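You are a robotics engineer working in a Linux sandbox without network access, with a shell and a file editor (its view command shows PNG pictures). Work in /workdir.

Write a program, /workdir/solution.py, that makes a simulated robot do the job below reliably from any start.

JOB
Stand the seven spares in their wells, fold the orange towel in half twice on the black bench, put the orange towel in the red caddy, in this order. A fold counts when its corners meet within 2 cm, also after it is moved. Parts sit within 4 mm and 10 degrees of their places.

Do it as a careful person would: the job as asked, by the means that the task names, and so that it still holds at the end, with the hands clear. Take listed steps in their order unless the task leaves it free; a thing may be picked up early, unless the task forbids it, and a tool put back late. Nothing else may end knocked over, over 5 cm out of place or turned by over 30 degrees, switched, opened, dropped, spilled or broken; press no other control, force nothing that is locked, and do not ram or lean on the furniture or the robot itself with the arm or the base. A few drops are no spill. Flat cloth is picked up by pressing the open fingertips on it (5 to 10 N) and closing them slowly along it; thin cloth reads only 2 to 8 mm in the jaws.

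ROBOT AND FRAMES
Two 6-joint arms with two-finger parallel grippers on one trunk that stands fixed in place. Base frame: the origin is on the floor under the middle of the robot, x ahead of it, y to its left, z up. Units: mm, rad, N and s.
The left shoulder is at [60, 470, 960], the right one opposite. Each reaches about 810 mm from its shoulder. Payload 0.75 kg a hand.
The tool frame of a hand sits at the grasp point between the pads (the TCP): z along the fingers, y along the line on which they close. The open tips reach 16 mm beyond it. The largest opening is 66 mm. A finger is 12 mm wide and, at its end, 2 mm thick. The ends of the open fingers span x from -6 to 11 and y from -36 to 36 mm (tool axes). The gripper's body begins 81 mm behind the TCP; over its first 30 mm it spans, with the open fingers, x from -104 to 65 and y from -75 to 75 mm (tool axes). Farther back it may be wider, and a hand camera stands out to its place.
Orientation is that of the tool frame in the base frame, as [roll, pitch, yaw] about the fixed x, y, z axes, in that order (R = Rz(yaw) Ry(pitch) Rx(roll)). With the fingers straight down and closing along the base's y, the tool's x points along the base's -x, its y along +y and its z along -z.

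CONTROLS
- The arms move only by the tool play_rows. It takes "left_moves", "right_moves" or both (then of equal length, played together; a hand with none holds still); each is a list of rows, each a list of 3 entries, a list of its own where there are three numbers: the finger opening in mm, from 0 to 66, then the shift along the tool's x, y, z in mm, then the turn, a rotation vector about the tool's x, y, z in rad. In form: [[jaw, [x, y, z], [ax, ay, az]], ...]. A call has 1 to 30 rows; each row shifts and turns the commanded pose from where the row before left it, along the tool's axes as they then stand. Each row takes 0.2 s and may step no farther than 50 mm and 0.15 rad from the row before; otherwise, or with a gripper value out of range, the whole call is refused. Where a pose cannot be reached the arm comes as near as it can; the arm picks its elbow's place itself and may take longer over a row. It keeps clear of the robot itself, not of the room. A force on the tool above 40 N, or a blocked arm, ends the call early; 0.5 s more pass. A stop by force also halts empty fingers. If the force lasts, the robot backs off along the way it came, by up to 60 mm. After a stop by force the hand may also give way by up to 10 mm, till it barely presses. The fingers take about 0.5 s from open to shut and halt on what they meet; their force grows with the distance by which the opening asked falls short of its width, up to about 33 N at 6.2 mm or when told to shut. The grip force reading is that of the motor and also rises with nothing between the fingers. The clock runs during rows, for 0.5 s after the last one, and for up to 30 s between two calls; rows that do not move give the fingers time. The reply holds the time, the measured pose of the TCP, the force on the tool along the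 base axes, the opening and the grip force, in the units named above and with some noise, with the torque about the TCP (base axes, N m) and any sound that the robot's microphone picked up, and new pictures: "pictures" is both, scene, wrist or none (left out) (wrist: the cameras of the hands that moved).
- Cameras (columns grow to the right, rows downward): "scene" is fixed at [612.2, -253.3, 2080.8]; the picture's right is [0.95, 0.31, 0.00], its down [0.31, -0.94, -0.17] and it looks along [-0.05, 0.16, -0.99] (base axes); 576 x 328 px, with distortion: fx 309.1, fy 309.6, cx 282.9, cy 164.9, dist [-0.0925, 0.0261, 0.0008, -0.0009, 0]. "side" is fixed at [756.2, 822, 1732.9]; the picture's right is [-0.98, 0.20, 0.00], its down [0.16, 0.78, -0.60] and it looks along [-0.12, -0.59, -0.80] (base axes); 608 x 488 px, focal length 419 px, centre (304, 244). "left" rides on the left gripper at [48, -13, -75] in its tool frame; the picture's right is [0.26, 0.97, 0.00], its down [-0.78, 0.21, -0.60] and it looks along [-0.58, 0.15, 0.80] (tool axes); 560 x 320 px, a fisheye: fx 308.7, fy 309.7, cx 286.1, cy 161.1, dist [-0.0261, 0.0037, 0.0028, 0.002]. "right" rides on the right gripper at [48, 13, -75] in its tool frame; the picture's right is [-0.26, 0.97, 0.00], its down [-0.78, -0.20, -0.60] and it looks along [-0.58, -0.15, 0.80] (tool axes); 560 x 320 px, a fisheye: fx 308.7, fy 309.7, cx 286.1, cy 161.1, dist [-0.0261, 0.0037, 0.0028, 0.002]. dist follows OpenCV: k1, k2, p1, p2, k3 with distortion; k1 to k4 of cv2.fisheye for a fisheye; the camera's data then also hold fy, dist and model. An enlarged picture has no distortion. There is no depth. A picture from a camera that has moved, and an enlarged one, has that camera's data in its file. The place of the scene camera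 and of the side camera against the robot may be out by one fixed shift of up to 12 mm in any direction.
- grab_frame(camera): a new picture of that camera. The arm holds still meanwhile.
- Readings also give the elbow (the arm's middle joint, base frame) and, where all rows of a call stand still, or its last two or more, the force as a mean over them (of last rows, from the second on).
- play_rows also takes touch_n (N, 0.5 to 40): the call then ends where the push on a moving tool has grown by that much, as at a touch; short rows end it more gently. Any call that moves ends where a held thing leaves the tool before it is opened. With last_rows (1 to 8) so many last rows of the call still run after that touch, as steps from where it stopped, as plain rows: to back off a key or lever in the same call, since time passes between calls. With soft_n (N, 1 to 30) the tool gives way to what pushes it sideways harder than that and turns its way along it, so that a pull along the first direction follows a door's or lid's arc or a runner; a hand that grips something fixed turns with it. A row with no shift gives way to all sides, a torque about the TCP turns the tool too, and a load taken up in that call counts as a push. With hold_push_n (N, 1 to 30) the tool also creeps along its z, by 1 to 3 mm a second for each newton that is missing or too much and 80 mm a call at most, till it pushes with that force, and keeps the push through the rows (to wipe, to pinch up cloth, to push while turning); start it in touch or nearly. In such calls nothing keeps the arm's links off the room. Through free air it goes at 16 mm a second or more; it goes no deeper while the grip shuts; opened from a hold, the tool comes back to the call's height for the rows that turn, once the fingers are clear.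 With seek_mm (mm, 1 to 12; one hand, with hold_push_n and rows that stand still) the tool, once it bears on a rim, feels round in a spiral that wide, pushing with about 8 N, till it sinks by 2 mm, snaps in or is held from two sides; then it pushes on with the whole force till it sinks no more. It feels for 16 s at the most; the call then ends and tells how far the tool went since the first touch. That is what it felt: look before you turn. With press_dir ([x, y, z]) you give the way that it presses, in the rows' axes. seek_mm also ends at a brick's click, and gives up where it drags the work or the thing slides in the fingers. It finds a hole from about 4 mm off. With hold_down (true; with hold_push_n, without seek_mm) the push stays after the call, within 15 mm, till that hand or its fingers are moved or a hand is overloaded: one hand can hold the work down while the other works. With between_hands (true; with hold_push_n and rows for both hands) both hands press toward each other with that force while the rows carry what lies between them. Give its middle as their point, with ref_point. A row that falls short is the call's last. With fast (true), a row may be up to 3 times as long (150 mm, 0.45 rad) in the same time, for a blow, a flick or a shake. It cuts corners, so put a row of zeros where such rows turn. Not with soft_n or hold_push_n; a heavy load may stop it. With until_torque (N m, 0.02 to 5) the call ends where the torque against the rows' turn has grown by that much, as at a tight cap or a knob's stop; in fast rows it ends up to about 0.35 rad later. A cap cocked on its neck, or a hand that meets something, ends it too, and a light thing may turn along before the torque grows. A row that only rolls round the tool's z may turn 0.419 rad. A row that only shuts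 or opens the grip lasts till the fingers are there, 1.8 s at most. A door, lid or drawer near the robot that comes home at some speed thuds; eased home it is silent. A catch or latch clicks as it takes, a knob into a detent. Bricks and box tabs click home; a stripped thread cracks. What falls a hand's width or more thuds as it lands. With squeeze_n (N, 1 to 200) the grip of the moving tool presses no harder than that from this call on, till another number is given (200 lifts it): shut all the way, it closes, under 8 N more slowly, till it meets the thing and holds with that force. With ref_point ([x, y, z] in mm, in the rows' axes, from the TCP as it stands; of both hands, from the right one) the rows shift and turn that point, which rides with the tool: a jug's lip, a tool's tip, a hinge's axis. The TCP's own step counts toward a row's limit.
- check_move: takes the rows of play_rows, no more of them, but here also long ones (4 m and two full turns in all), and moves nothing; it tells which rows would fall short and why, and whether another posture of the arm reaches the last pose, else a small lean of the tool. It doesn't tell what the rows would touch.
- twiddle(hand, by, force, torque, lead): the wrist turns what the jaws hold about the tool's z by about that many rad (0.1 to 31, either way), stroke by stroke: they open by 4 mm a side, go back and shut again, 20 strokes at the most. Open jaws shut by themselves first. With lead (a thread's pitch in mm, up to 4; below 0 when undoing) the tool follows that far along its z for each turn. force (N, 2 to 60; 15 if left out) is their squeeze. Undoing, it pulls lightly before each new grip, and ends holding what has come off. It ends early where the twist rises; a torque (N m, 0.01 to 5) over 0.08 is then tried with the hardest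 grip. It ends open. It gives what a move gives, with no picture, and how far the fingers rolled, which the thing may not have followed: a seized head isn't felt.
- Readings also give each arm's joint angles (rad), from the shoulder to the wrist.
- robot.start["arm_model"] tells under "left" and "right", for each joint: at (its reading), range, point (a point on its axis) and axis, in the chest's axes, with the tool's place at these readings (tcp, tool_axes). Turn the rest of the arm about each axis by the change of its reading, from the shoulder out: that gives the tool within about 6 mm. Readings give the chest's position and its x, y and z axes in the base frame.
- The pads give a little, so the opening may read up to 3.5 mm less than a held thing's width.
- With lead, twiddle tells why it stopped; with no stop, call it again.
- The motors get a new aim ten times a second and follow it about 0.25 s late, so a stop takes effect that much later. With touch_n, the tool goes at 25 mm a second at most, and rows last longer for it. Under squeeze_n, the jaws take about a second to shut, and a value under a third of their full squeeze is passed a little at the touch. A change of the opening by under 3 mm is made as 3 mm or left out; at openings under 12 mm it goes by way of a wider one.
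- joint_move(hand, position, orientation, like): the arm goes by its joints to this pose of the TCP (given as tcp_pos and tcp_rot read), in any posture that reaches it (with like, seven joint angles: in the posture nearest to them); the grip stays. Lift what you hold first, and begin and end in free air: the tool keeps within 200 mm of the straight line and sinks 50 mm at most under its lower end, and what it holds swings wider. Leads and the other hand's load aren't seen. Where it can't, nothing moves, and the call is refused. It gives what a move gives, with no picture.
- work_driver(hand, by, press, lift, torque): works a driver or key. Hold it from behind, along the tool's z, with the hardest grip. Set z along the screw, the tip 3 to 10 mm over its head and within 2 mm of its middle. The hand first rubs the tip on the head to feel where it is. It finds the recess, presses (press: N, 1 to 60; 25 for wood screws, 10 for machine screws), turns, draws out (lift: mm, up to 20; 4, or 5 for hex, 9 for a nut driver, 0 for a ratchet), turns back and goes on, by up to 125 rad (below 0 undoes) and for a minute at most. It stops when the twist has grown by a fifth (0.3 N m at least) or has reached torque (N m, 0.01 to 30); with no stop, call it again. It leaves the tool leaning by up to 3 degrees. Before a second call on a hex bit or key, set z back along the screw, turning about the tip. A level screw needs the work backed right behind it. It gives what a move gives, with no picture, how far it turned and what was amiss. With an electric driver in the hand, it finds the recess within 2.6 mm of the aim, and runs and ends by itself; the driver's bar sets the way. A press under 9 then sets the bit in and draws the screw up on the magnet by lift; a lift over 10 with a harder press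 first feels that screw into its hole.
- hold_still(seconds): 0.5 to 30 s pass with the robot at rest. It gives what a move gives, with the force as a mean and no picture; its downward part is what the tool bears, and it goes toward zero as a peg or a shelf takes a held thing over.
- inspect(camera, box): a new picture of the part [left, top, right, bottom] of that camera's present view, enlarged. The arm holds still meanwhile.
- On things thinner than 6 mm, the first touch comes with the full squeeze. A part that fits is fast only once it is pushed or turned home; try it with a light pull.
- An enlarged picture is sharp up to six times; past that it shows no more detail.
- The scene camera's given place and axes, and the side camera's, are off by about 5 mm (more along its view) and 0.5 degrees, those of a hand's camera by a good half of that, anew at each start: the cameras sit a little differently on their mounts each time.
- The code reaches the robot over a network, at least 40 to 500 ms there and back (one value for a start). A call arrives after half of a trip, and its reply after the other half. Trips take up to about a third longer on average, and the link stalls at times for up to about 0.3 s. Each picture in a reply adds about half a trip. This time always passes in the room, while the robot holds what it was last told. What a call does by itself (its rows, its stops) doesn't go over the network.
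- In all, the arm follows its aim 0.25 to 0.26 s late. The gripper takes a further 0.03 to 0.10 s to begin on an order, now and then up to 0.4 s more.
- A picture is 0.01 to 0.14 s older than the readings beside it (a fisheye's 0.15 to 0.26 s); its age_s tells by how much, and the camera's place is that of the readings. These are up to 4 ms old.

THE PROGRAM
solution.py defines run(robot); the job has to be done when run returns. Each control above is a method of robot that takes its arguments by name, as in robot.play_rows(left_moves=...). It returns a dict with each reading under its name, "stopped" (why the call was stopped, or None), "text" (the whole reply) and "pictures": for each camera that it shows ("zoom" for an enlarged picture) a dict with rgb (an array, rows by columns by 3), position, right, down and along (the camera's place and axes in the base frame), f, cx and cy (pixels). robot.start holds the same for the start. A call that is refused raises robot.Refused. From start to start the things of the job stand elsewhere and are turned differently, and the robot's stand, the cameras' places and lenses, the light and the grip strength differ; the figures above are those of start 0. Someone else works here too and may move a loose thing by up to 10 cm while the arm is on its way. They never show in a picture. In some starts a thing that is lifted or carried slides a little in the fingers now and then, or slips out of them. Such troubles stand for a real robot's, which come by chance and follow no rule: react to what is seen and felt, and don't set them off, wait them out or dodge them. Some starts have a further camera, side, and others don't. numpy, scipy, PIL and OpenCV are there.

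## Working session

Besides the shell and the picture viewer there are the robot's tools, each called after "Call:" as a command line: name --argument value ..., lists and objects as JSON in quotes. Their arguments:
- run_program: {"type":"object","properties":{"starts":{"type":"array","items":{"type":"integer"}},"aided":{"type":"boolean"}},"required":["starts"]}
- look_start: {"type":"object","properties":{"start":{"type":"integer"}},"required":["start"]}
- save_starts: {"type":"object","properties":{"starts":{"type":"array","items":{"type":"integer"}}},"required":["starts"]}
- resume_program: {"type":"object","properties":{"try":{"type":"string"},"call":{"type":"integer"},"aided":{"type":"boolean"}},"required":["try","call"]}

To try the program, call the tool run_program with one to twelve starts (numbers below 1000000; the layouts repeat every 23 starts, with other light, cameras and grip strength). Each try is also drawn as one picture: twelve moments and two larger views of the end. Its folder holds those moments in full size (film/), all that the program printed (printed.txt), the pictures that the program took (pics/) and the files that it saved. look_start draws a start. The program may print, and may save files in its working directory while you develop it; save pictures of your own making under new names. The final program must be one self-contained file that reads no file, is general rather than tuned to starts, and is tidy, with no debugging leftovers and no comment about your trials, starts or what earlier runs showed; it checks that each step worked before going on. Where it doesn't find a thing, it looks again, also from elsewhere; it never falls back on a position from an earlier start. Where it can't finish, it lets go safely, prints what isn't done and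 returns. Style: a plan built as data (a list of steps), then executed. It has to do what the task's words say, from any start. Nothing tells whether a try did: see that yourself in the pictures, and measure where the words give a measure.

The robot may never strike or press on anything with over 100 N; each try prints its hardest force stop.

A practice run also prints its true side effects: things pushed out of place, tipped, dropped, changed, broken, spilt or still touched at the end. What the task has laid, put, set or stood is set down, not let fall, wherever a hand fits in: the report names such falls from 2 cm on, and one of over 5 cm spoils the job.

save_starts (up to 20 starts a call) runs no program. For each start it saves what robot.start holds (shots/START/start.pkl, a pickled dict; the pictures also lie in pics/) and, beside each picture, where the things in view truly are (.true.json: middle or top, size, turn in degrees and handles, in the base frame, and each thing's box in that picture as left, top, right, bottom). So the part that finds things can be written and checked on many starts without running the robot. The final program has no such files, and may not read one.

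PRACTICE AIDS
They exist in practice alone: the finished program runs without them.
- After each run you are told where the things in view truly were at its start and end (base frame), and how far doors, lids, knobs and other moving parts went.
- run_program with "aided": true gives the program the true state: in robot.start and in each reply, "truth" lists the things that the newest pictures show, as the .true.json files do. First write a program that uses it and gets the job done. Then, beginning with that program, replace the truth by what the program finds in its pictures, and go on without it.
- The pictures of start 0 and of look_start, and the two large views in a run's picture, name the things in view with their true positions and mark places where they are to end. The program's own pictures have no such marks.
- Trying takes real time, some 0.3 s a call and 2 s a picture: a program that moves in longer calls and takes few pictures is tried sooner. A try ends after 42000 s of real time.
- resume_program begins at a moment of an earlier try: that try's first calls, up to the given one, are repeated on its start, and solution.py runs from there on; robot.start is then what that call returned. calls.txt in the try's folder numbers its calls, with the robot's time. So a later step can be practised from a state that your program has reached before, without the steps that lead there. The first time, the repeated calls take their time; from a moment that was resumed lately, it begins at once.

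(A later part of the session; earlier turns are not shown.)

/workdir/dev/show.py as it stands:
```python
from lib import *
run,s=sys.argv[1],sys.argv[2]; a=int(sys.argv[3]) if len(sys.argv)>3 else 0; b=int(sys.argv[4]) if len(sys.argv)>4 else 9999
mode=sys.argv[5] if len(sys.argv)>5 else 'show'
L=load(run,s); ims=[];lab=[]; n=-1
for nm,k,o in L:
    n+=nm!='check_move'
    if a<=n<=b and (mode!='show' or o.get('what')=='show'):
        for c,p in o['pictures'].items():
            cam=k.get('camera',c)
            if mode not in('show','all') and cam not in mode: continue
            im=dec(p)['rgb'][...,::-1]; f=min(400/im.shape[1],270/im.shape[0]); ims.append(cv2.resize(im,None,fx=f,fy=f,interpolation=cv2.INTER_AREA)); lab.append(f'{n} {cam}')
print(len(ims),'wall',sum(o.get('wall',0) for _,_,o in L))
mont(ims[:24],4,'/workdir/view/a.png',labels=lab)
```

View /workdir/view/a.png

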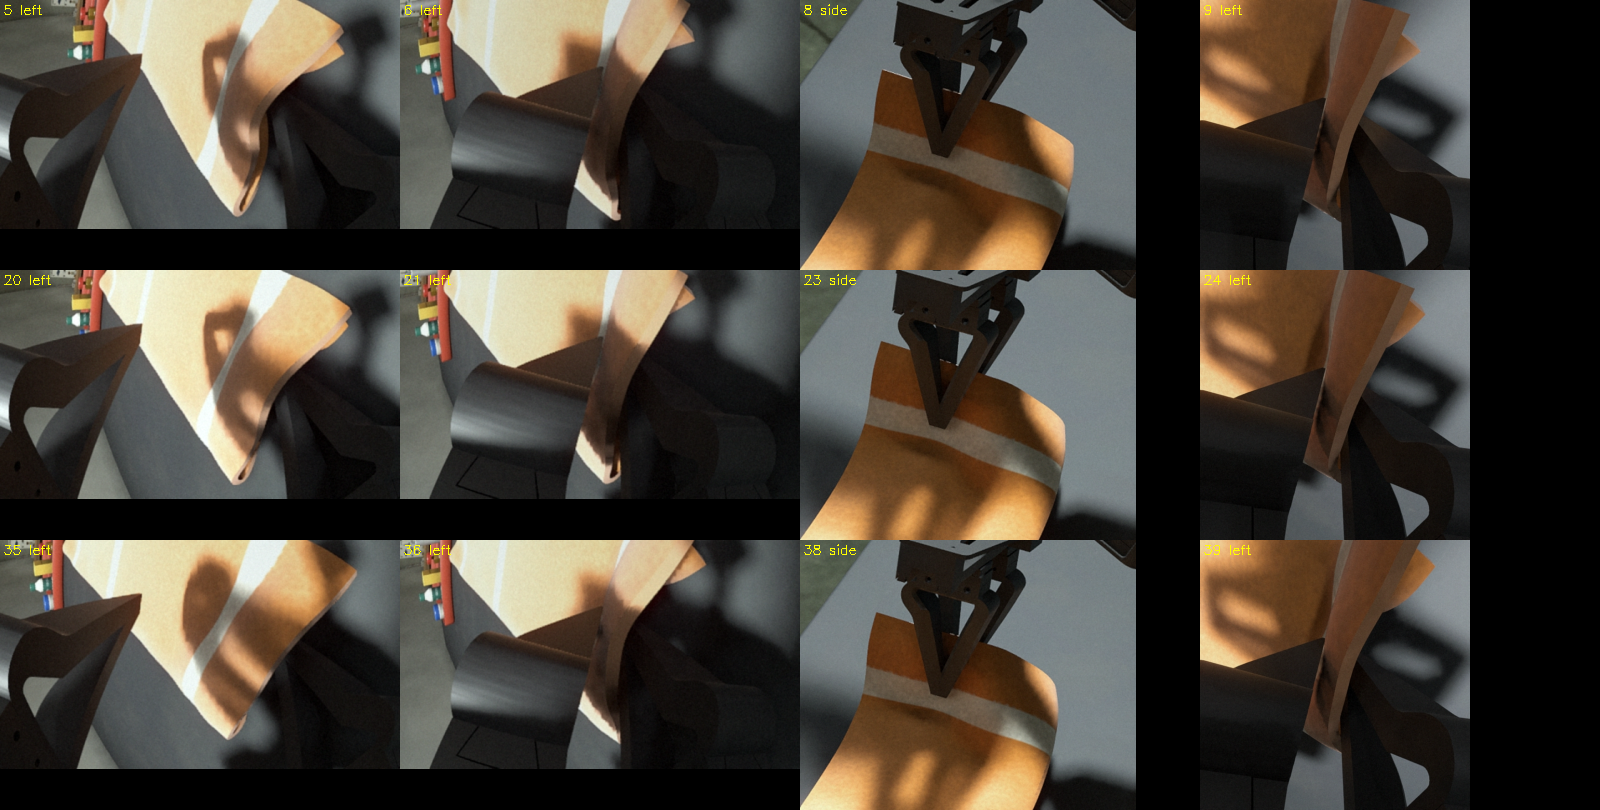

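```bash
cd /workdir && ls -la . src dev && wc -l src/*.py dev/*.py && cat mk.sh n.sh
```

```text
.:
total 112
drwxr-xr-x 10 agent agent  4096 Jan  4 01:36 .
drwxr-xr-x 22 root  root   4096 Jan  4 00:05 ..
drwxr-xr-x  2 agent agent  4096 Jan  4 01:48 __pycache__
drwxr-xr-x  2 agent agent  4096 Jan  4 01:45 dev
-rwxr-xr-x  1 agent agent   108 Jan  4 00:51 mk.sh
-rwxr-xr-x  1 agent agent   252 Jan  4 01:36 n.sh
drwxr-xr-x  2 agent agent  4096 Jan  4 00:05 pics
drwxr-xr-x 28 agent agent  4096 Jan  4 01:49 runs
drwxr-xr-x 42 agent agent  4096 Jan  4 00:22 shots
-rw-r--r--  1 agent agent 64436 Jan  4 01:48 solution.py
drwxr-xr-x  2 agent agent  4096 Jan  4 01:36 src
drwxr-xr-x  3 agent agent  4096 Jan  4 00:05 start0
drwxr-xr-x  2 agent agent  4096 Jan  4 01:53 view

dev:
total 436
drwxr-xr-x  2 agent agent   4096 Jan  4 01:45 .
drwxr-xr-x 10 agent agent   4096 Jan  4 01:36 ..
-rw-r--r--  1 agent agent 117557 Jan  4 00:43 cal.pkl
-rw-r--r--  1 agent agent  24422 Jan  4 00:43 cal2.pkl
-rw-r--r--  1 agent agent 166357 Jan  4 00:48 cal3.pkl
-rw-r--r--  1 agent agent   1113 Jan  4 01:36 dry.py
-rw-r--r--  1 agent agent    763 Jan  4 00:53 ed.py
-rw-r--r--  1 agent agent    724 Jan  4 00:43 kin0.py
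-rw-r--r--  1 agent agent   2227 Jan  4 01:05 lib.py
-rw-r--r--  1 agent agent    800 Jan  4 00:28 mont.py
-rw-r--r--  1 agent agent    760 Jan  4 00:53 show.py
-rw-r--r--  1 agent agent    678 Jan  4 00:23 sum.py
-rw-r--r--  1 agent agent    903 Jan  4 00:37 t1.py
-rw-r--r--  1 agent agent   1078 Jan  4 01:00 t10.py
-rw-r--r--  1 agent agent   1397 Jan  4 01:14 t11.py
-rw-r--r--  1 agent agent    592 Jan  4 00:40 t2.py
-rw-r--r--  1 agent agent    347 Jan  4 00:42 t3.py
-rw-r--r--  1 agent agent   1991 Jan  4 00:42 t4.py
-rw-r--r--  1 agent agent   1391 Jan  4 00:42 t5.py
-rw-r--r--  1 agent agent   1727 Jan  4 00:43 t6.py
-rw-r--r--  1 agent agent   1643 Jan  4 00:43 t7.py
-rw-r--r--  1 agent agent   1696 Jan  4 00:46 t7b.py
-rw-r--r--  1 agent agent   1624 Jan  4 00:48 t8.py
-rw-r--r--  1 agent agent    909 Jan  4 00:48 t9.py
-rw-r--r--  1 agent agent   1906 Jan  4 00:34 x1.py
-rw-r--r--  1 agent agent   1847 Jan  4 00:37 x2.py
-rw-r--r--  1 agent agent   1168 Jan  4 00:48 x3.py
-rw-r--r--  1 agent agent    670 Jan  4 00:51 x4.py
-rw-r--r--  1 agent agent   1226 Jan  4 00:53 x5.py
-rw-r--r--  1 agent agent    745 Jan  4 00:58 x6.py
-rw-r--r--  1 agent agent   1404 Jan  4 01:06 x7.py
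-rw-r--r--  1 agent agent    848 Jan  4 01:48 x8.py
-rw-r--r--  1 agent agent   4186 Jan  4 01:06 x_base.py
-rw-r--r--  1 agent agent   7062 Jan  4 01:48 x_towel.py

src:
total 92
drwxr-xr-x  2 agent agent  4096 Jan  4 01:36 .
drwxr-xr-x 10 agent agent  4096 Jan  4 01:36 ..
-rw-r--r--  1 agent agent   244 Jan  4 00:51 00_head.py
-rw-r--r--  1 agent agent  4789 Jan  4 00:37 10_geometry.py
-rw-r--r--  1 agent agent  6753 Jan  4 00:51 20_edges.py
-rw-r--r--  1 agent agent  4967 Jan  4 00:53 30_caddy.py
-rw-r--r--  1 agent agent  5897 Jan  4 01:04 35_spares.py
-rw-r--r--  1 agent agent  2244 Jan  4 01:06 40_fingers.py
-rw-r--r--  1 agent agent  3184 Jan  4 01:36 50_kinematics.py
-rw-r--r--  1 agent agent  5482 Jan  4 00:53 60_survey.py
-rw-r--r--  1 agent agent 11864 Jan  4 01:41 70_rig.py
-rw-r--r--  1 agent agent  4594 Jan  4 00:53 80_scene.py
-rw-r--r--  1 agent agent  9384 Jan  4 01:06 85_handling.py
    11 src/00_head.py
   137 src/10_geometry.py
   141 src/20_edges.py
   104 src/30_caddy.py
   117 src/35_spares.py
    43 src/40_fingers.py
    62 src/50_kinematics.py
   126 src/60_survey.py
   251 src/70_rig.py
   104 src/80_scene.py
   190 src/85_handling.py
    19 dev/dry.py
    15 dev/ed.py
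    15 dev/kin0.py
    41 dev/lib.py
    14 dev/mont.py
    13 dev/show.py
    11 dev/sum.py
    23 dev/t1.py
    14 dev/t10.py
    25 dev/t11.py
    12 dev/t2.py
     6 dev/t3.py
    30 dev/t4.py
    26 dev/t5.py
    35 dev/t6.py
    33 dev/t7.py
    35 dev/t7b.py
    23 dev/t8.py
    13 dev/t9.py
    25 dev/x1.py
    35 dev/x2.py
    23 dev/x3.py
    15 dev/x4.py
    25 dev/x5.py
    15 dev/x6.py
    22 dev/x7.py
    11 dev/x8.py
    78 dev/x_base.py
   105 dev/x_towel.py
  2043 total
#!/bin/bash
cd /workdir; cat src/*.py dev/x_base.py dev/$1 > solution.py; python3 -m py_compile solution.py
#!/bin/bash
d=$(ls -d /workdir/runs/${1:-}* | tail -1); echo $d; sed 's/  */ /g' $d/notes.txt | cut -c1-${2:-170}; tail -3 $d/printed.txt | cut -c1-200
rm -f /workdir/view/a.png; b=$(basename $d); cd /workdir/dev; python3 show.py ${b%%_*} ${b##*start}
```

```bash
cd /workdir && cat src/00_head.py src/10_geometry.py src/20_edges.py src/30_caddy.py
```

```text
import copy
import itertools
import math

import cv2
import numpy as np
from scipy import ndimage
from scipy.linalg import block_diag
from scipy.optimize import least_squares, linear_sum_assignment
from scipy.spatial.transform import Rotation

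# ---------------------------------------------------------------- geometry

UP = np.array([0.0, 0.0, 1.0])


def turn(vector):
    """Rotation matrix of a rotation vector."""
    return cv2.Rodrigues(np.asarray(vector, float))[0]


def turn_of(matrix):
    """Rotation vector of a rotation matrix."""
    return Rotation.from_matrix(matrix).as_rotvec()


def about_z(angle):
    c, s = math.cos(angle), math.sin(angle)
    return np.array([[c, -s, 0.0], [s, c, 0.0], [0.0, 0.0, 1.0]])


def unit(v):
    v = np.asarray(v, float)
    return v / (np.linalg.norm(v, axis=-1, keepdims=True) + 1e-12)


def length(v):
    return float(np.linalg.norm(v))


def wrap(angle, period=2 * math.pi):
    return (angle + period / 2) % period - period / 2


def heading(v):
    return math.atan2(v[1], v[0])


def level(angle):
    """Horizontal unit vector with this heading."""
    return np.array([math.cos(angle), math.sin(angle), 0.0])


def at_height(point, z):
    return np.array([point[0], point[1], z], float)


class Pose:
    """A rigid transform: position p in mm and rotation matrix R."""

    def __init__(self, p=(0, 0, 0), R=None):
        self.p = np.array(p, float)
        self.R = np.eye(3) if R is None else np.array(R, float)

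    def __mul__(self, other):
        return Pose(self.R @ other.p + self.p, self.R @ other.R)

    def __call__(self, points):
        return np.asarray(points, float) @ self.R.T + self.p

    def inverse(self):
        return Pose(-self.R.T @ self.p, self.R.T)

    def shifted(self, by):
        return Pose(self.p + by, self.R)

    def nudged(self, six):
        """Shifted by six[:3] and turned about its own origin by six[3:], in the outer axes."""
        return Pose(self.p + six[:3], turn(six[3:]) @ self.R)

    def minus(self, other):
        """The nudge that takes the other pose to this one."""
        return np.concatenate([self.p - other.p, turn_of(self.R @ other.R.T)])

    def toward(self, other, part):
        return self.nudged(other.minus(self) * part)


class View:
    """A picture with its lens and the pose of its camera."""

    def __init__(self, picture):
        self.rgb = np.ascontiguousarray(picture["rgb"])
        axes = np.column_stack([picture["right"], picture["down"], picture["along"]])
        self.pose = Pose(picture["position"], Rotation.from_matrix(axes).as_matrix())
        self.focal = np.array([picture["f"], picture.get("fy", picture["f"])], float)
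        self.centre = np.array([picture["cx"], picture["cy"]], float) - 0.5
        self.model = picture.get("model")
        self.dist = np.array(picture.get("dist", np.zeros(5)), float)
        self.size = np.array(self.rgb.shape[1::-1])

    def lens(self, local):
        """Pixels of points given in the camera's axes."""
        x, y, z = np.moveaxis(np.asarray(local, float), -1, 0)
        k = self.dist
        if self.model == "fisheye":
            r = np.hypot(x, y) + 1e-9
            angle = np.arctan2(r, z)
            a2 = np.minimum(angle, 1.6) ** 2
            scale = angle * (1 + a2 * (k[0] + a2 * (k[1] + a2 * (k[2] + a2 * k[3])))) / r
            u, v = x * scale, y * scale
        else:
            z = np.maximum(z, 1e-3)
            u, v = x / z, y / z
            if self.model:
                r2 = np.minimum(u * u + v * v, 4.0)
                scale = 1 + r2 * (k[0] + r2 * (k[1] + r2 * k[4]))
                u, v = (u * scale + 2 * k[2] * u * v + k[3] * (r2 + 2 * u * u),
                        v * scale + k[2] * (r2 + 2 * v * v) + 2 * k[3] * u * v)
        return np.stack([u, v], -1) * self.focal + self.centre

    def pixels(self, points):
        return self.lens((np.asarray(points, float) - self.pose.p) @ self.pose.R)

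    def rays(self, pixels):
        flat = ((np.asarray(pixels, float) - self.centre) / self.focal).reshape(-1, 1, 2)
        if self.model == "fisheye":
            flat = cv2.fisheye.undistortPoints(flat, np.eye(3), self.dist[:4])
        elif self.model:
            flat = cv2.undistortPoints(flat, np.eye(3), self.dist)
        local = np.column_stack([flat.reshape(-1, 2), np.ones(len(flat))])
        return unit(local @ self.pose.R.T).reshape(np.shape(pixels)[:-1] + (3,))

    def on_plane(self, pixels, z):
        """Where the rays through these pixels meet the level plane at height z."""
        rays = self.rays(pixels)
        return self.pose.p + rays * ((z - self.pose.p[2]) / rays[..., 2:])

    def holds(self, pixels, margin=0):
        return np.all((pixels >= margin) & (pixels <= self.size - 1 - margin), axis=-1)


def sample(image, pixels):
    """Bilinear samples of an image at a 2-D array of pixels."""
    pixels = np.asarray(pixels, np.float32)
    return cv2.remap(image, pixels[..., 0], pixels[..., 1], cv2.INTER_LINEAR, borderMode=cv2.BORDER_REPLICATE)


# ---------------------------------------------------------------- fitting outlines to pictures

GAMMA = 1.8


def tones(view):
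    """The picture as lightness and two colour contrasts, in nearly linear light."""
    if not hasattr(view, "tones"):
        r, g, b = np.moveaxis(((view.rgb.astype(np.float32) + 12) / 255) ** GAMMA, -1, 0)
        view.tones = cv2.GaussianBlur(np.dstack([(r + g + b) / 3, 0.8 * (r - g), 0.4 * (r + g) - 0.8 * b]), (0, 0), 0.7)
    return view.tones


def redness(rgb):
    """How much of each pixel is the caddy's red, from 0 to 1."""
    r, g, b = np.moveaxis(cv2.GaussianBlur(rgb, (0, 0), 0.8).astype(np.float32), -1, 0)
    return np.clip(((r - np.maximum(g, b) - 0.8 * np.maximum(g - b, 0)) / (r + 25) - 0.08) / 0.15, 0, 1)


def in_sight(view, pixels, margin=3):
    """Which pixels lie in the picture and aren't hidden by the fingers."""
    ok = view.holds(pixels, margin)
    hidden = getattr(view, "hidden", None)
    if hidden is not None:
        at = np.clip(np.round(pixels), 0, view.size - 1).astype(int)
        ok &= hidden[at[..., 1], at[..., 0]] == 0
    return ok


def line_edge(a, b, step):
    a, b = np.asarray(a, float), np.asarray(b, float)
    n = max(1, int(round(length(b - a) / step)))
    return a + np.outer((np.arange(n) + 0.5) / n, b - a), np.tile(unit(b - a), (n, 1))


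def ring_edge(centre, radius, step):
    a = np.linspace(0, 2 * math.pi, max(8, int(2 * math.pi * radius / step)), endpoint=False)
    return (centre + radius * np.column_stack([np.cos(a), np.sin(a), 0 * a]),
            np.column_stack([-np.sin(a), np.cos(a), 0 * a]))


def joined(edges):
    return tuple(np.concatenate(column) for column in zip(*edges))


class EdgeProbe:
    """The steps in a picture found across a model's projected edges."""

    CHOICES = 4

    def __init__(self, view, points, tangents, reach):
        pixels = view.pixels(points)
        along = unit(view.pixels(points + 0.2 * tangents) - pixels)
        self.seen = in_sight(view, pixels)
        self.origin, self.normal = pixels, np.column_stack([-along[:, 1], along[:, 0]])
        offsets = np.arange(-reach - 1.5, reach + 1.6, 0.5)
        grid = pixels[:, None] + self.normal[:, None] * offsets[:, None]
        strips = [sample(tones(view), grid + along[:, None] * s) for s in (-1.5, 0.0, 1.5)]
        profile = sum(strips) / 3
        across = np.linalg.norm(profile[:, 2:] - profile[:, :-2], axis=-1)
        aslant = np.linalg.norm(strips[2] - strips[0], axis=-1)[:, 1:-1] / 3
        before, here, after = across[:, :-2], across[:, 1:-1], across[:, 2:]
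        peak = (here >= before) & (here > after) & in_sight(view, grid[:, 2:-2])
        light = profile[:, 2:-2, 0]
        grey = 255 * light ** (1 / GAMMA)
        step = (here - 1.2 * aslant[:, 1:-1]) * grey / (GAMMA * light)
        power = np.where(peak, np.maximum(step - 0.8, 0), 0) * 100 / (grey + 30)
        best = np.argsort(-power, axis=1)[:, :self.CHOICES]
        fine = offsets[2:-2] + 0.25 * (after - before) / np.maximum(2 * here - before - after, 1e-6)
        self.offset = np.clip(np.take_along_axis(fine, best, 1), -reach - 1, reach + 1)
        power = np.take_along_axis(power, best, 1)
        self.power = power / (power + 4.0) * self.seen[:, None]

    def gaps(self, pixels):
        return np.sum((pixels - self.origin) * self.normal, axis=1)

    def pull(self, pixels, blur):
        """For each point, the offset that the steps near it ask for, and how firmly."""
        weight = self.power * np.exp(-0.5 * ((self.offset - self.gaps(pixels)[:, None]) / blur) ** 2)
        best = np.argmax(weight, axis=1)[:, None]
        return np.take_along_axis(self.offset, best, 1)[:, 0], np.take_along_axis(weight, best, 1)[:, 0]


class Fit:
    """The pose that lays a model's edges on the steps in a picture.

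    edges(eye) gives the model's points and tangents as seen from a place in the model's axes.
    freedom holds, column by column, one standard deviation of each nudge that the anchor may take.
    """

    PROBE = np.array([0.01, 0.01, 0.01, 1e-4, 1e-4, 1e-4])

    def __init__(self, view, edges, anchor, freedom, reaches=(8, 4, 2.5), guess=None):
        x = np.linalg.lstsq(freedom, (guess or anchor).minus(anchor), rcond=None)[0]
        for reach in reaches:
            pose = anchor.nudged(freedom @ x)
            points, tangents = edges(pose.inverse()(view.pose.p))
            probe = EdgeProbe(view, pose(points), tangents @ pose.R.T, reach)
            for blur in (reach * 0.6, reach * 0.4, reach * 0.3):
                pose = anchor.nudged(freedom @ x)
                pixels = view.pixels(pose(points))
                goal, weight = probe.pull(pixels, blur)
                gap = probe.gaps(pixels)
                slope = np.column_stack([probe.gaps(view.pixels(pose.nudged(step)(points))) - gap
                                         for step in np.diag(self.PROBE)]) / self.PROBE
                firm = slope.T * weight / (2 * blur) ** 2
                self.firmness, self.push = firm @ slope, firm @ (goal - gap)
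                normal = np.eye(len(x)) + freedom.T @ self.firmness @ freedom
                step = np.linalg.solve(normal, freedom.T @ self.push - x)
                x = x + step
        self.view, self.pose = view, anchor.nudged(freedom @ x)
        self.push = self.push - self.firmness @ freedom @ step
        self.share = float(probe.seen.mean())
        self.score = float(weight.sum() / max(probe.seen.sum(), 20))
        self.spread = freedom @ np.linalg.inv(normal) @ freedom.T
        self.strain = length(x)


def loose(x=0.0, y=0.0, z=0.0, tilt=0.0, spin=0.0):
    """Freedom for a Fit: standard deviations in mm and rad along the base axes."""
    sigma = np.array([x, y, z, tilt, tilt, spin])
    return np.diag(sigma)[:, sigma > 0]


def best_nudge(view, image, points, weights, anchor, freedom, rounds=6, count=400):
    """Random search for the pose at which the weighted samples of an image at a model's points sum highest."""
    random = np.random.default_rng(0)
    arms, size = points @ anchor.R.T, freedom.shape[1]
    mean, root = np.zeros(size), 1.3 * np.eye(size)
    for _ in range(rounds):
        x = mean + random.standard_normal((count, size)) @ root.T
        x[0] = mean
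        six = x @ freedom.T
        moved = anchor.p + six[:, None, :3] + arms @ Rotation.from_rotvec(six[:, 3:]).as_matrix().transpose(0, 2, 1)
        pixels = view.pixels(moved)
        score = (sample(image, pixels) * in_sight(view, pixels)) @ weights - 0.002 * np.sum(x * x, axis=1)
        elite = x[np.argsort(-score)[:count // 12]]
        mean, root = elite.mean(axis=0), np.linalg.cholesky(1.3 * np.cov(elite.T) + 1e-6 * np.eye(size))
    return anchor.nudged(freedom @ mean)


# ---------------------------------------------------------------- the caddy
# Its axes: origin on the bench under its middle, x along the row of wells toward the widest, y toward that row.

CADDY_HALF = np.array([170.0, 150.0])
CADDY_FLOOR, RACK_TOP, CADDY_RIM, RIM_RADIUS = 4.0, 25.0, 30.0, 1.25
RACK_EDGE, WELL_ROW = 75.0, 110.5
WELLS = {  # place along the row, then the half width or the half sides
    "lamp carton": (-141.0, (12.0, 12.0)),
    "sealant stick": (-97.0, (14.0,)),
    "anode rod": (-54.0, (12.0,)),
    "drain valve": (-9.0, (15.0,)),
    "thermostat carton": (38.0, (14.0, 23.0)),
    "descaler bottle": (85.0, (18.0,)),
    "grease pot": (138.0, (22.0,)),
}
CORNER_SIGNS = np.array([[1, 1], [-1, 1], [-1, -1], [1, -1]], float)


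def well_mouth(name):
    return np.array([WELLS[name][0], WELL_ROW, RACK_TOP])


def well_edges(name, step=3.5):
    mouth, half = well_mouth(name), WELLS[name][1]
    if len(half) == 1:
        return ring_edge(mouth, half[0], step)
    corners = mouth + np.column_stack([CORNER_SIGNS * half, np.zeros(4)])
    return joined([line_edge(corners[i - 1], corners[i], step) for i in range(4)])


def caddy_edges(eye):
    """The wells' mouths, the rack's edge and the outline of the rim."""
    edges = [well_edges(name) for name in WELLS]
    edges.append(line_edge([-158, RACK_EDGE, RACK_TOP], [158, RACK_EDGE, RACK_TOP], 8))
    corners = np.column_stack([CORNER_SIGNS * (CADDY_HALF - RIM_RADIUS), np.full(4, CADDY_RIM - RIM_RADIUS)])
    for i in range(4):
        a, b = corners[i - 1], corners[i]
        points, tangents = line_edge(a + 14 * unit(b - a), b - 14 * unit(b - a), 8)
        outward = np.cross(tangents[0], UP)
        aside = unit(np.cross(tangents, eye - points)) * RIM_RADIUS
        if (eye - a) @ outward < 0:
            edges.append((points + aside, tangents))
        by_rack = points[:, 1] > RACK_EDGE + 6
        edges.append(((points - aside)[by_rack], tangents[by_rack]))
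    return joined(edges)


def caddy_patches(eye):
    """Points on both sides of the borders of the caddy's red, with weights: positive on the red."""
    patches = []

    def add(a, b, weight):
        points = line_edge(a, b, 16)[0]
        patches.append((points, np.full(len(points), weight)))

    for gap in (4, 14):
        for i in range(4):
            a, b = CORNER_SIGNS[i - 1], CORNER_SIGNS[i]
            outward = (a + b) / 2
            near = (eye[:2] - a * CADDY_HALF) @ outward > 0
            add(*[at_height(c * CADDY_HALF + gap * outward, 0 if near else CADDY_RIM) for c in (a, b)], -1.0)
            if outward[1] <= 0:
                ends = [np.minimum(c * (CADDY_HALF - gap), [np.inf, RACK_EDGE - 30]) for c in (a, b)]
                add(*[at_height(end, CADDY_RIM) for end in ends], 1.0)
        for y, z, weight in ((RACK_EDGE + gap, RACK_TOP, -1.0),
                             (RACK_EDGE - gap, CADDY_FLOOR if eye[1] < RACK_EDGE else RACK_TOP, 1.0)):
            add([-160, y, z], [160, y, z], weight)
    points, weights = joined(patches)
    return points, weights / len(weights)


def fit_caddy(view, anchor, freedom):
    """The best fit of the caddy within this freedom; the row of wells repeats, so shifts along it are tried."""
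    best = Fit(view, caddy_edges, anchor, freedom, (8, 4, 2.5, 2))
    if best.score < 0.6 or length(freedom[:3]) > 12:
        patches = caddy_patches(anchor.inverse()(view.pose.p))
        rough = best_nudge(view, redness(view.rgb) * 2 - 1, *patches, anchor, freedom)
        for shift in (0, -7, 7, -14, 14):
            fit = Fit(view, caddy_edges, anchor, freedom, (12, 8, 5, 3, 2), rough * Pose([shift, 0, 0]))
            best = max(best, fit, key=lambda f: f.score)
        best = max(best, Fit(view, caddy_edges, anchor, freedom, (12, 8, 5, 3, 2), best.pose), key=lambda f: f.score)
    return best


def spot_caddy(view):
    """Rough poses of the caddy in an overview, best first; its apparent size gives its height."""
    red = redness(view.rgb)
    count, labels, stats, _ = cv2.connectedComponentsWithStats(
        cv2.morphologyEx((red > 0.5).astype(np.uint8), cv2.MORPH_OPEN, np.ones((5, 5))))
    tray = (2 * CADDY_HALF[0], CADDY_HALF[1] + RACK_EDGE)
    found = []
    for label in 1 + np.argsort(-stats[1:, cv2.CC_STAT_AREA])[:4]:
        spots = view.on_plane(np.argwhere(labels == label)[:, ::-1], view.pose.p[2] - 1000)
        middle, sides, angle = cv2.minAreaRect(spots[:, :2].astype(np.float32))
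        if min(sides) < 60:
            continue
        along = math.radians(angle + 90 * (sides[0] < sides[1]))
        centre = view.pose.p + (at_height(middle, view.pose.p[2] - 1000) - view.pose.p) * tray[0] / max(sides)
        for flip in (0, math.pi):
            guess = Pose(centre, about_z(along + flip)) * Pose([0, CADDY_HALF[1] - tray[1] / 2, -CADDY_RIM])
            found.append(fit_caddy(view, guess, loose(25, 25, 60, spin=0.05)))
    return [fit.pose for fit in sorted(found, key=lambda f: -f.score)]
```

```bash
cd /workdir && cat src/35_spares.py src/40_fingers.py src/50_kinematics.py src/60_survey.py
```

```text
# ---------------------------------------------------------------- the spares
# A spare's axes: origin in the middle of its foot, z toward its top.

COLOURS = ("blue", "green", "red", "yellow", "pale", "grey")


class Shape:
    """A spare's looks: edges to fit, and surface spots with their colours."""

    def facing(self, points, eye):
        """Which surface points the shape itself doesn't hide from the eye."""
        ray = points[:, None] + unit(eye - points)[:, None] * np.array([1, 2, 4, 7, 10, 14, 19, 25, 33, 44.0])[:, None]
        return ~self.inside(ray).any(axis=1)

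    def edges(self, eye):
        points, tangents = joined([self.creases] + self.flanks(eye))
        shown = self.facing(points, eye)
        return points[shown], tangents[shown]

    def patches(self, eye):
        """The spots in sight, their colours and their shares of the outline's area."""
        points, areas, colours = self.spots
        share = np.maximum(np.sum(areas * unit(eye - points), axis=1), 0) * self.facing(points, eye)
        return points[share > 0], colours[share > 0], share[share > 0] / share.sum()

    def lying(self, roll, lift):
        return Pose([-self.height / 2, 0, lift], turn([0, math.pi / 2, 0]) @ about_z(roll))


class Turned(Shape):
    """A round spare. Each band is (low z, high z, low radius, high radius, colour of its side, colour of its top)."""

    round = True

    def __init__(self, grip_height, *bands):
        self.bands, self.grip_height = bands, grip_height
        self.height, self.radius = bands[-1][1], max(band[2] for band in bands)
        self.half = np.full(2, self.radius)
        rings = {(z, r) for low, high, r0, r1, _, _ in bands for z, r in ((low, r0), (high, r1))}
        self.creases = joined([ring_edge([0, 0, z], r, 3.0) for z, r in sorted(rings)])
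        spots = []
        for (low, high, r0, r1, side, top), above in zip(bands, [band[2] for band in bands[1:]] + [0]):
            spots += self.band_spots((r0, low), (r1, high), side)
            if top:
                spots += self.band_spots((r1, high), (above, high), top)
        self.spots = joined(spots + self.band_spots((0, 0), (bands[0][2], 0), bands[0][4]))
        self.stances = {"standing": [Pose()], "lying": [self.lying(0, self.radius)],
                        "upside down": [Pose([0, 0, self.height], turn([0, math.pi, 0]))]}

    @staticmethod
    def band_spots(start, end, colour):
        spots = []
        profile, _ = line_edge(start, end, 6)
        dr, dz = np.subtract(end, start) / len(profile)
        for r, z in profile:
            points, tangents = ring_edge([0, 0, z], r, 7)
            areas = (np.cross(tangents, UP) * dz - UP * dr) * 2 * math.pi * r / len(points)
            spots.append((points, areas, np.full(len(points), COLOURS.index(colour))))
        return spots

    def inside(self, points):
        radius = np.interp(points[..., 2], [z for band in self.bands for z in band[:2]],
                           [r for band in self.bands for r in band[2:4]], 0, 0)
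        return np.hypot(points[..., 0], points[..., 1]) < radius - 0.15

    def flanks(self, eye):
        lines, away = [], max(length(eye[:2]), 1e-6)
        for low, high, r0, r1, _, _ in self.bands:
            cosine = (r0 + (r1 - r0) * (eye[2] - low) / (high - low)) / away
            if abs(cosine) < 0.9:
                for side in (-1, 1):
                    out = level(heading(eye) + side * math.acos(cosine))
                    lines.append(line_edge(out * r0 + UP * low, out * r1 + UP * high, 3.0 * length(eye) / away))
        return lines


class Carton(Shape):
    """A box-shaped spare of one colour."""

    round = False

    def __init__(self, grip_height, sides, height, colour):
        self.half, self.height, self.grip_height = np.array(sides) / 2, height, grip_height
        self.radius = length(self.half)
        foot = np.column_stack([CORNER_SIGNS * self.half, np.zeros(4)])
        top = foot + UP * height
        self.creases = joined([line_edge(a, b, 3.0) for i in range(4)
                               for a, b in ((foot[i - 1], foot[i]), (top[i - 1], top[i]), (foot[i], top[i]))])
        faces = [(foot[i - 1], foot[i] - foot[i - 1], UP * height) for i in range(4)]
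        faces += [(top[2], top[3] - top[2], top[1] - top[2]), (foot[2], foot[1] - foot[2], foot[3] - foot[2])]
        grid = np.array(list(itertools.product((0.12, 0.37, 0.63, 0.88), repeat=2)))
        self.spots = joined([(corner + grid @ [a, b], np.tile(np.cross(a, b) / 16, (16, 1)),
                              np.full(16, COLOURS.index(colour))) for corner, a, b in faces])
        self.stances = {"standing": [Pose()], "upside down": [],
                        "lying": [self.lying(0, self.half[0]), self.lying(math.pi / 2, self.half[1])][:len(set(sides))]}

    def inside(self, points):
        return np.all(np.abs(points - UP * self.height / 2) < np.append(self.half, self.height / 2) - 0.05, axis=-1)

    def flanks(self, eye):
        return []


SPARES = {
    "grease pot": Turned(40, (1, 37, 20, 20, "grey", None), (37, 46.8, 21, 21, "blue", "blue")),
    "descaler bottle": Turned(48, (1, 23, 17, 17, "grey", None), (23, 49, 17, 17, "green", None),
                              (49, 55.5, 17, 17, "grey", None), (55.5, 70, 17, 9, "pale", None),
                              (70, 82.8, 10.3, 10.3, "green", "green")),
    "thermostat carton": Carton(48, (26, 44), 70, "yellow"),
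    "drain valve": Turned(42, (1, 26, 14, 14, "yellow", None), (26, 38, 15.2, 15.2, "yellow", "yellow"),
                          (38, 48, 3, 3, "yellow", None), (48, 54.5, 15, 15, "red", "red")),
    "anode rod": Turned(54, (1, 83.5, 11, 11, "grey", "pale"), (83.5, 96, 3, 3, "grey", "pale")),
    "sealant stick": Turned(46, (1, 52, 13, 13, "red", None), (52, 71, 12.5, 12.5, "grey", "grey")),
    "lamp carton": Carton(42, (22, 22), 55, "blue"),
}


# ---------------------------------------------------------------- the gripper's shape

FINGER_SECTIONS = np.array([  # z, least x, greatest x, thickness; tool axes
    [16.5, -5, 5, 2], [2, -6, 10, 6], [-13, -8, 14.5, 11], [-28, -10, 18.5, 17],
    [-43, -12, 23, 23], [-49, -13, 29, 24], [-57, -14, 31, 24], [-66, -15, 28, 24], [-81, -17, 28, 24]])


def finger_shade(view, camera, width, margin):
    """Mask of the pixels that the fingers hide; camera is the camera's pose in the tool's axes."""
    mask, to_camera = np.zeros(view.rgb.shape[:2], np.uint8), camera.inverse()
    for side in (-1, 1):
        rings = [[(x, side * (width / 2 + y), z) for x in (low, high) for y in (0, thick)]
                 for z, low, high, thick in FINGER_SECTIONS]
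        for near, far in zip(rings, rings[1:]):
            pixels = np.clip(view.lens(to_camera(near + far)), -8000, 8000)
            cv2.fillConvexPoly(mask, cv2.convexHull(np.round(pixels).astype(np.int32)), 1)
    size = 2 * int(round(margin * view.focal[0] / 100)) + 1
    return cv2.dilate(mask, cv2.getStructuringElement(cv2.MORPH_ELLIPSE, (size, size)))


def hand_boxes(jaw):
    """The fingers, the gripper's body, its camera and the wrist, as least and greatest corners in the tool's axes."""
    boxes = [((-104, -75, -115), (65, 75, -81)), ((25, -35, -90), (66, 35, -62)), ((-70, -70, -270), (70, 70, -115))]
    sections = np.column_stack([np.interp(np.arange(0, 8.1, 0.5), np.arange(9), column) for column in FINGER_SECTIONS.T])
    for near, far in zip(sections, sections[1:]):
        _, low, high, thick = (near + far) / 2
        for y in (jaw / 2, -jaw / 2 - thick):
            boxes.append(((low, y, far[0]), (high, y + thick, near[0])))
    return np.array(boxes, float)


def box_corners(boxes):
    return np.concatenate([boxes[:, pick, [0, 1, 2]] for pick in itertools.product((0, 1), repeat=3)])


def box_gap(boxes, points):
    """The least distance of these points from the boxes; negative where one is inside."""
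    if len(points) == 0:
        return np.inf
    beyond = np.maximum(boxes[:, 0] - points[:, None], points[:, None] - boxes[:, 1])
    return float(np.min(np.linalg.norm(np.maximum(beyond, 0), axis=2) + np.minimum(beyond.max(axis=2), 0)))


# ---------------------------------------------------------------- arm kinematics

class Linkage:
    """The geometry of one arm: waist, shoulder, elbow and a three-axis wrist."""

    def __init__(self, model, chest):
        joints = [i for i, (low, high) in enumerate(model["range"]) if high > low]
        undo, points, axes = Pose(chest), [], []
        for i in joints:
            point, axis = np.array(model["point"][i]), unit(model["axis"][i])
            points.append(undo(point))
            axes.append(np.round(undo.R @ axis))
            back = turn(-axis * model["at"][i])
            undo = undo * Pose(point - back @ point, back)
        self.joints, self.points = joints, np.array(points)
        self.signs, self.axes = np.sum(axes, axis=1), np.abs(axes)
        self.limits = np.sort(np.array(model["range"])[joints] * self.signs[:, None])
        self.tcp = undo(model["tcp"])
        self.shoulder = self.points[1]
        self.upper = self.points[2] - self.points[1]
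        self.fore = length(self.points[4] - self.points[2])
        self.hand = length(self.tcp - self.points[4])
        self.span = length(self.upper) + self.fore

    def chain(self, q):
        """The tool's pose, and each joint's place and axis, at these joint angles."""
        pose, points, axes = Pose(), [], []
        for point, axis, angle in zip(self.points, self.axes, q):
            points.append(pose(point))
            axes.append(pose.R @ axis)
            R = turn(axis * angle)
            pose = pose * Pose(point - R @ point, R)
        return pose * Pose(self.tcp), np.array(points), np.array(axes)

    def forward(self, q):
        return self.chain(q)[0]

    def jacobian(self, q, point=None):
        pose, points, axes = self.chain(q)
        return np.vstack([np.cross(axes, (pose.p if point is None else point) - points).T, axes.T])

    def inverse(self, pose):
        """Joint angles for a tool pose, with the elbow up and the wrist bent downward."""
        wrist = pose.p - self.hand * pose.R[:, 2] - self.shoulder
        upper, slant = length(self.upper), math.atan2(self.upper[0], self.upper[2])
        far = float(np.clip(length(wrist), 60.0, self.span - 1e-6))
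        bend = math.acos((far ** 2 - upper ** 2 - self.fore ** 2) / (2 * upper * self.fore))
        lift = math.atan2(self.fore * math.sin(bend), upper + self.fore * math.cos(bend))
        waist, elbow = heading(wrist), bend + slant
        shoulder = math.atan2(length(wrist[:2]), wrist[2]) - lift - slant
        W = (about_z(waist) @ turn([0, shoulder + elbow, 0])).T @ pose.R
        return np.array([waist, shoulder, elbow, math.atan2(W[1, 2], W[0, 2]),
                         math.acos(np.clip(W[2, 2], -1, 1)), math.atan2(W[2, 1], -W[2, 0])])

    def ease(self, pose):
        """How far the pose is from the limits of the arm, in rad; negative where it can't be held well."""
        q = self.inverse(pose)
        stretch = (self.span - 8 - length(pose.p - self.hand * pose.R[:, 2] - self.shoulder)) / 100
        return float(min(np.min(q - self.limits[:, 0]) - 0.12, np.min(self.limits[:, 1] - q) - 0.12,
                         q[4] - 0.2, 1.9 - abs(q[3]), stretch))


# ---------------------------------------------------------------- calibration

def carried(lever):
    """Maps a nudge about one point to the same motion about a point that lies lever away."""
    shift = np.eye(6)
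    shift[:3, 3:] = np.cross(np.eye(3), lever).T
    return shift


def in_axes(R):
    return np.kron(np.eye(2), R)


class Survey:
    """Joint least-squares estimate of the joints' offsets, the cameras' mounts, the bench's height and the landmarks."""

    JITTER = np.diag([0.35, 0.35, 0.35, 0.002, 0.002, 0.002]) ** 2

    def __init__(self, links):
        self.links, self.blocks, self.sightings = links, {}, []
        self.mean, self.sigma, self.x = np.zeros(0), np.zeros(0), np.zeros(0)
        self.spread = np.zeros((0, 0))
        for hand in links:
            self.declare(("joints", hand), np.zeros(6), [0.02, 0.02, 0.02, 0.05, 0.04, 0.05])
            self.declare(("base", hand), np.zeros(3), [3.0, 3.0, 2.0])
            self.declare(("mount", hand), np.zeros(6), [2.5, 2.5, 3.0, 0.006, 0.006, 0.006])
        self.declare(("mount", "scene"), np.zeros(6), [9, 9, 14, 0.01, 0.01, 0.01])

    def declare(self, key, mean, sigma):
        self.blocks[key] = slice(len(self.x), len(self.x) + len(mean))
        self.mean, self.x = np.append(self.mean, mean), np.append(self.x, mean)
        self.sigma = np.append(self.sigma, sigma)
        self.spread = block_diag(self.spread, np.diag(np.square(sigma)))

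    def __getitem__(self, key):
        return self.x[self.blocks[key]]

    @property
    def bench(self):
        return float(self["bench"][0])

    def new_landmark(self, pose, sigma=30.0):
        """Registers a thing that stands on the bench and returns its key."""
        if "bench" not in self.blocks:
            self.declare("bench", [pose.p[2]], [60.0])
        key = ("landmark", len(self.blocks))
        self.declare(key, [pose.p[0], pose.p[1], heading(pose.R[:, 0])], [sigma, sigma, 0.2])
        return key

    def landmark(self, key):
        x, y, angle = self[key]
        return Pose([x, y, self.bench], about_z(angle))

    def camera(self, source):
        """The true pose of the camera that took a picture, and how the unknowns nudge it."""
        name, q, given = source
        mount = given.nudged(self["mount", name])
        if q is None:
            return mount, {("mount", name): np.eye(6)}
        q = q + self["joints", name]
        tool = self.links[name].forward(q)
        pose = tool * mount
        return pose.shifted(self["base", name]), {("mount", name): in_axes(tool.R), ("base", name): np.eye(6, 3),
                                                  ("joints", name): self.links[name].jacobian(q, pose.p)}

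    def slope(self, source, point, key=None):
        """How the unknowns nudge a thing at this point against the camera."""
        camera, nudges = self.camera(source)
        slope = np.zeros((6, len(self.x)))
        for block, nudge in nudges.items():
            slope[:, self.blocks[block]] = -carried(point - camera.p) @ nudge
        slope[2, self.blocks["bench"]] = 1
        if key:
            slope[[0, 1, 5], self.blocks[key]] = np.eye(3)
        return slope

    def jitter(self, view, point):
        shift = carried(point - view.pose.p)
        return shift @ self.JITTER @ shift.T * (0.1 if view.source[1] is None else 1.0)

    def freedom(self, view, point, key=None, extra=None):
        """How far from its expected pose a thing may appear in this picture."""
        slope = self.slope(view.source, point, key)
        spread = 2 * (slope @ self.spread @ slope.T + self.jitter(view, point))
        return np.linalg.cholesky(spread if extra is None else spread + extra @ extra.T)

    def add(self, key, fit):
        """Takes in a sighting of a landmark and solves anew."""
        view, to_camera = fit.view, in_axes(fit.view.pose.R.T)
        soften = np.linalg.inv(np.eye(6) + fit.firmness @ self.jitter(view, fit.pose.p))
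        self.sightings.append((key, view.source, view.pose.inverse() * fit.pose,
                               to_camera @ soften @ fit.firmness @ to_camera.T, to_camera @ soften @ fit.push))
        self.solve()
        self.refresh(view)

    def refresh(self, view):
        view.pose = self.camera(view.source)[0]
        return view

    def withdraw(self, view):
        """Forgets what was seen in this picture."""
        self.sightings = [sighting for sighting in self.sightings if sighting[1] is not view.source]
        self.solve()

    def solve(self):
        for _ in range(6):
            if self.improve() < 0.02:
                break

    def improve(self):
        normal, push = np.diag(self.sigma ** -2.0), (self.mean - self.x) / self.sigma ** 2
        for sighting in self.sightings:
            key, source, seen, firmness, pull = sighting
            camera, thing = self.camera(source)[0], self.landmark(key)
            slope = in_axes(camera.R.T) @ self.slope(source, thing.p, key)
            pull = pull - firmness @ (camera.inverse() * thing).minus(seen)
            misfit = pull @ np.linalg.solve(firmness + np.diag([1e-3] * 3 + [10.0] * 3), pull)
            weight = 1.0 if sighting is self.sightings[-1] else 1 / (1 + misfit / 30)
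            normal += weight * slope.T @ firmness @ slope
            push += weight * slope.T @ pull
        self.spread = np.linalg.inv(normal)
        step = self.spread @ push
        self.x = self.x + step
        return float(np.max(np.abs(step) / self.sigma))
```

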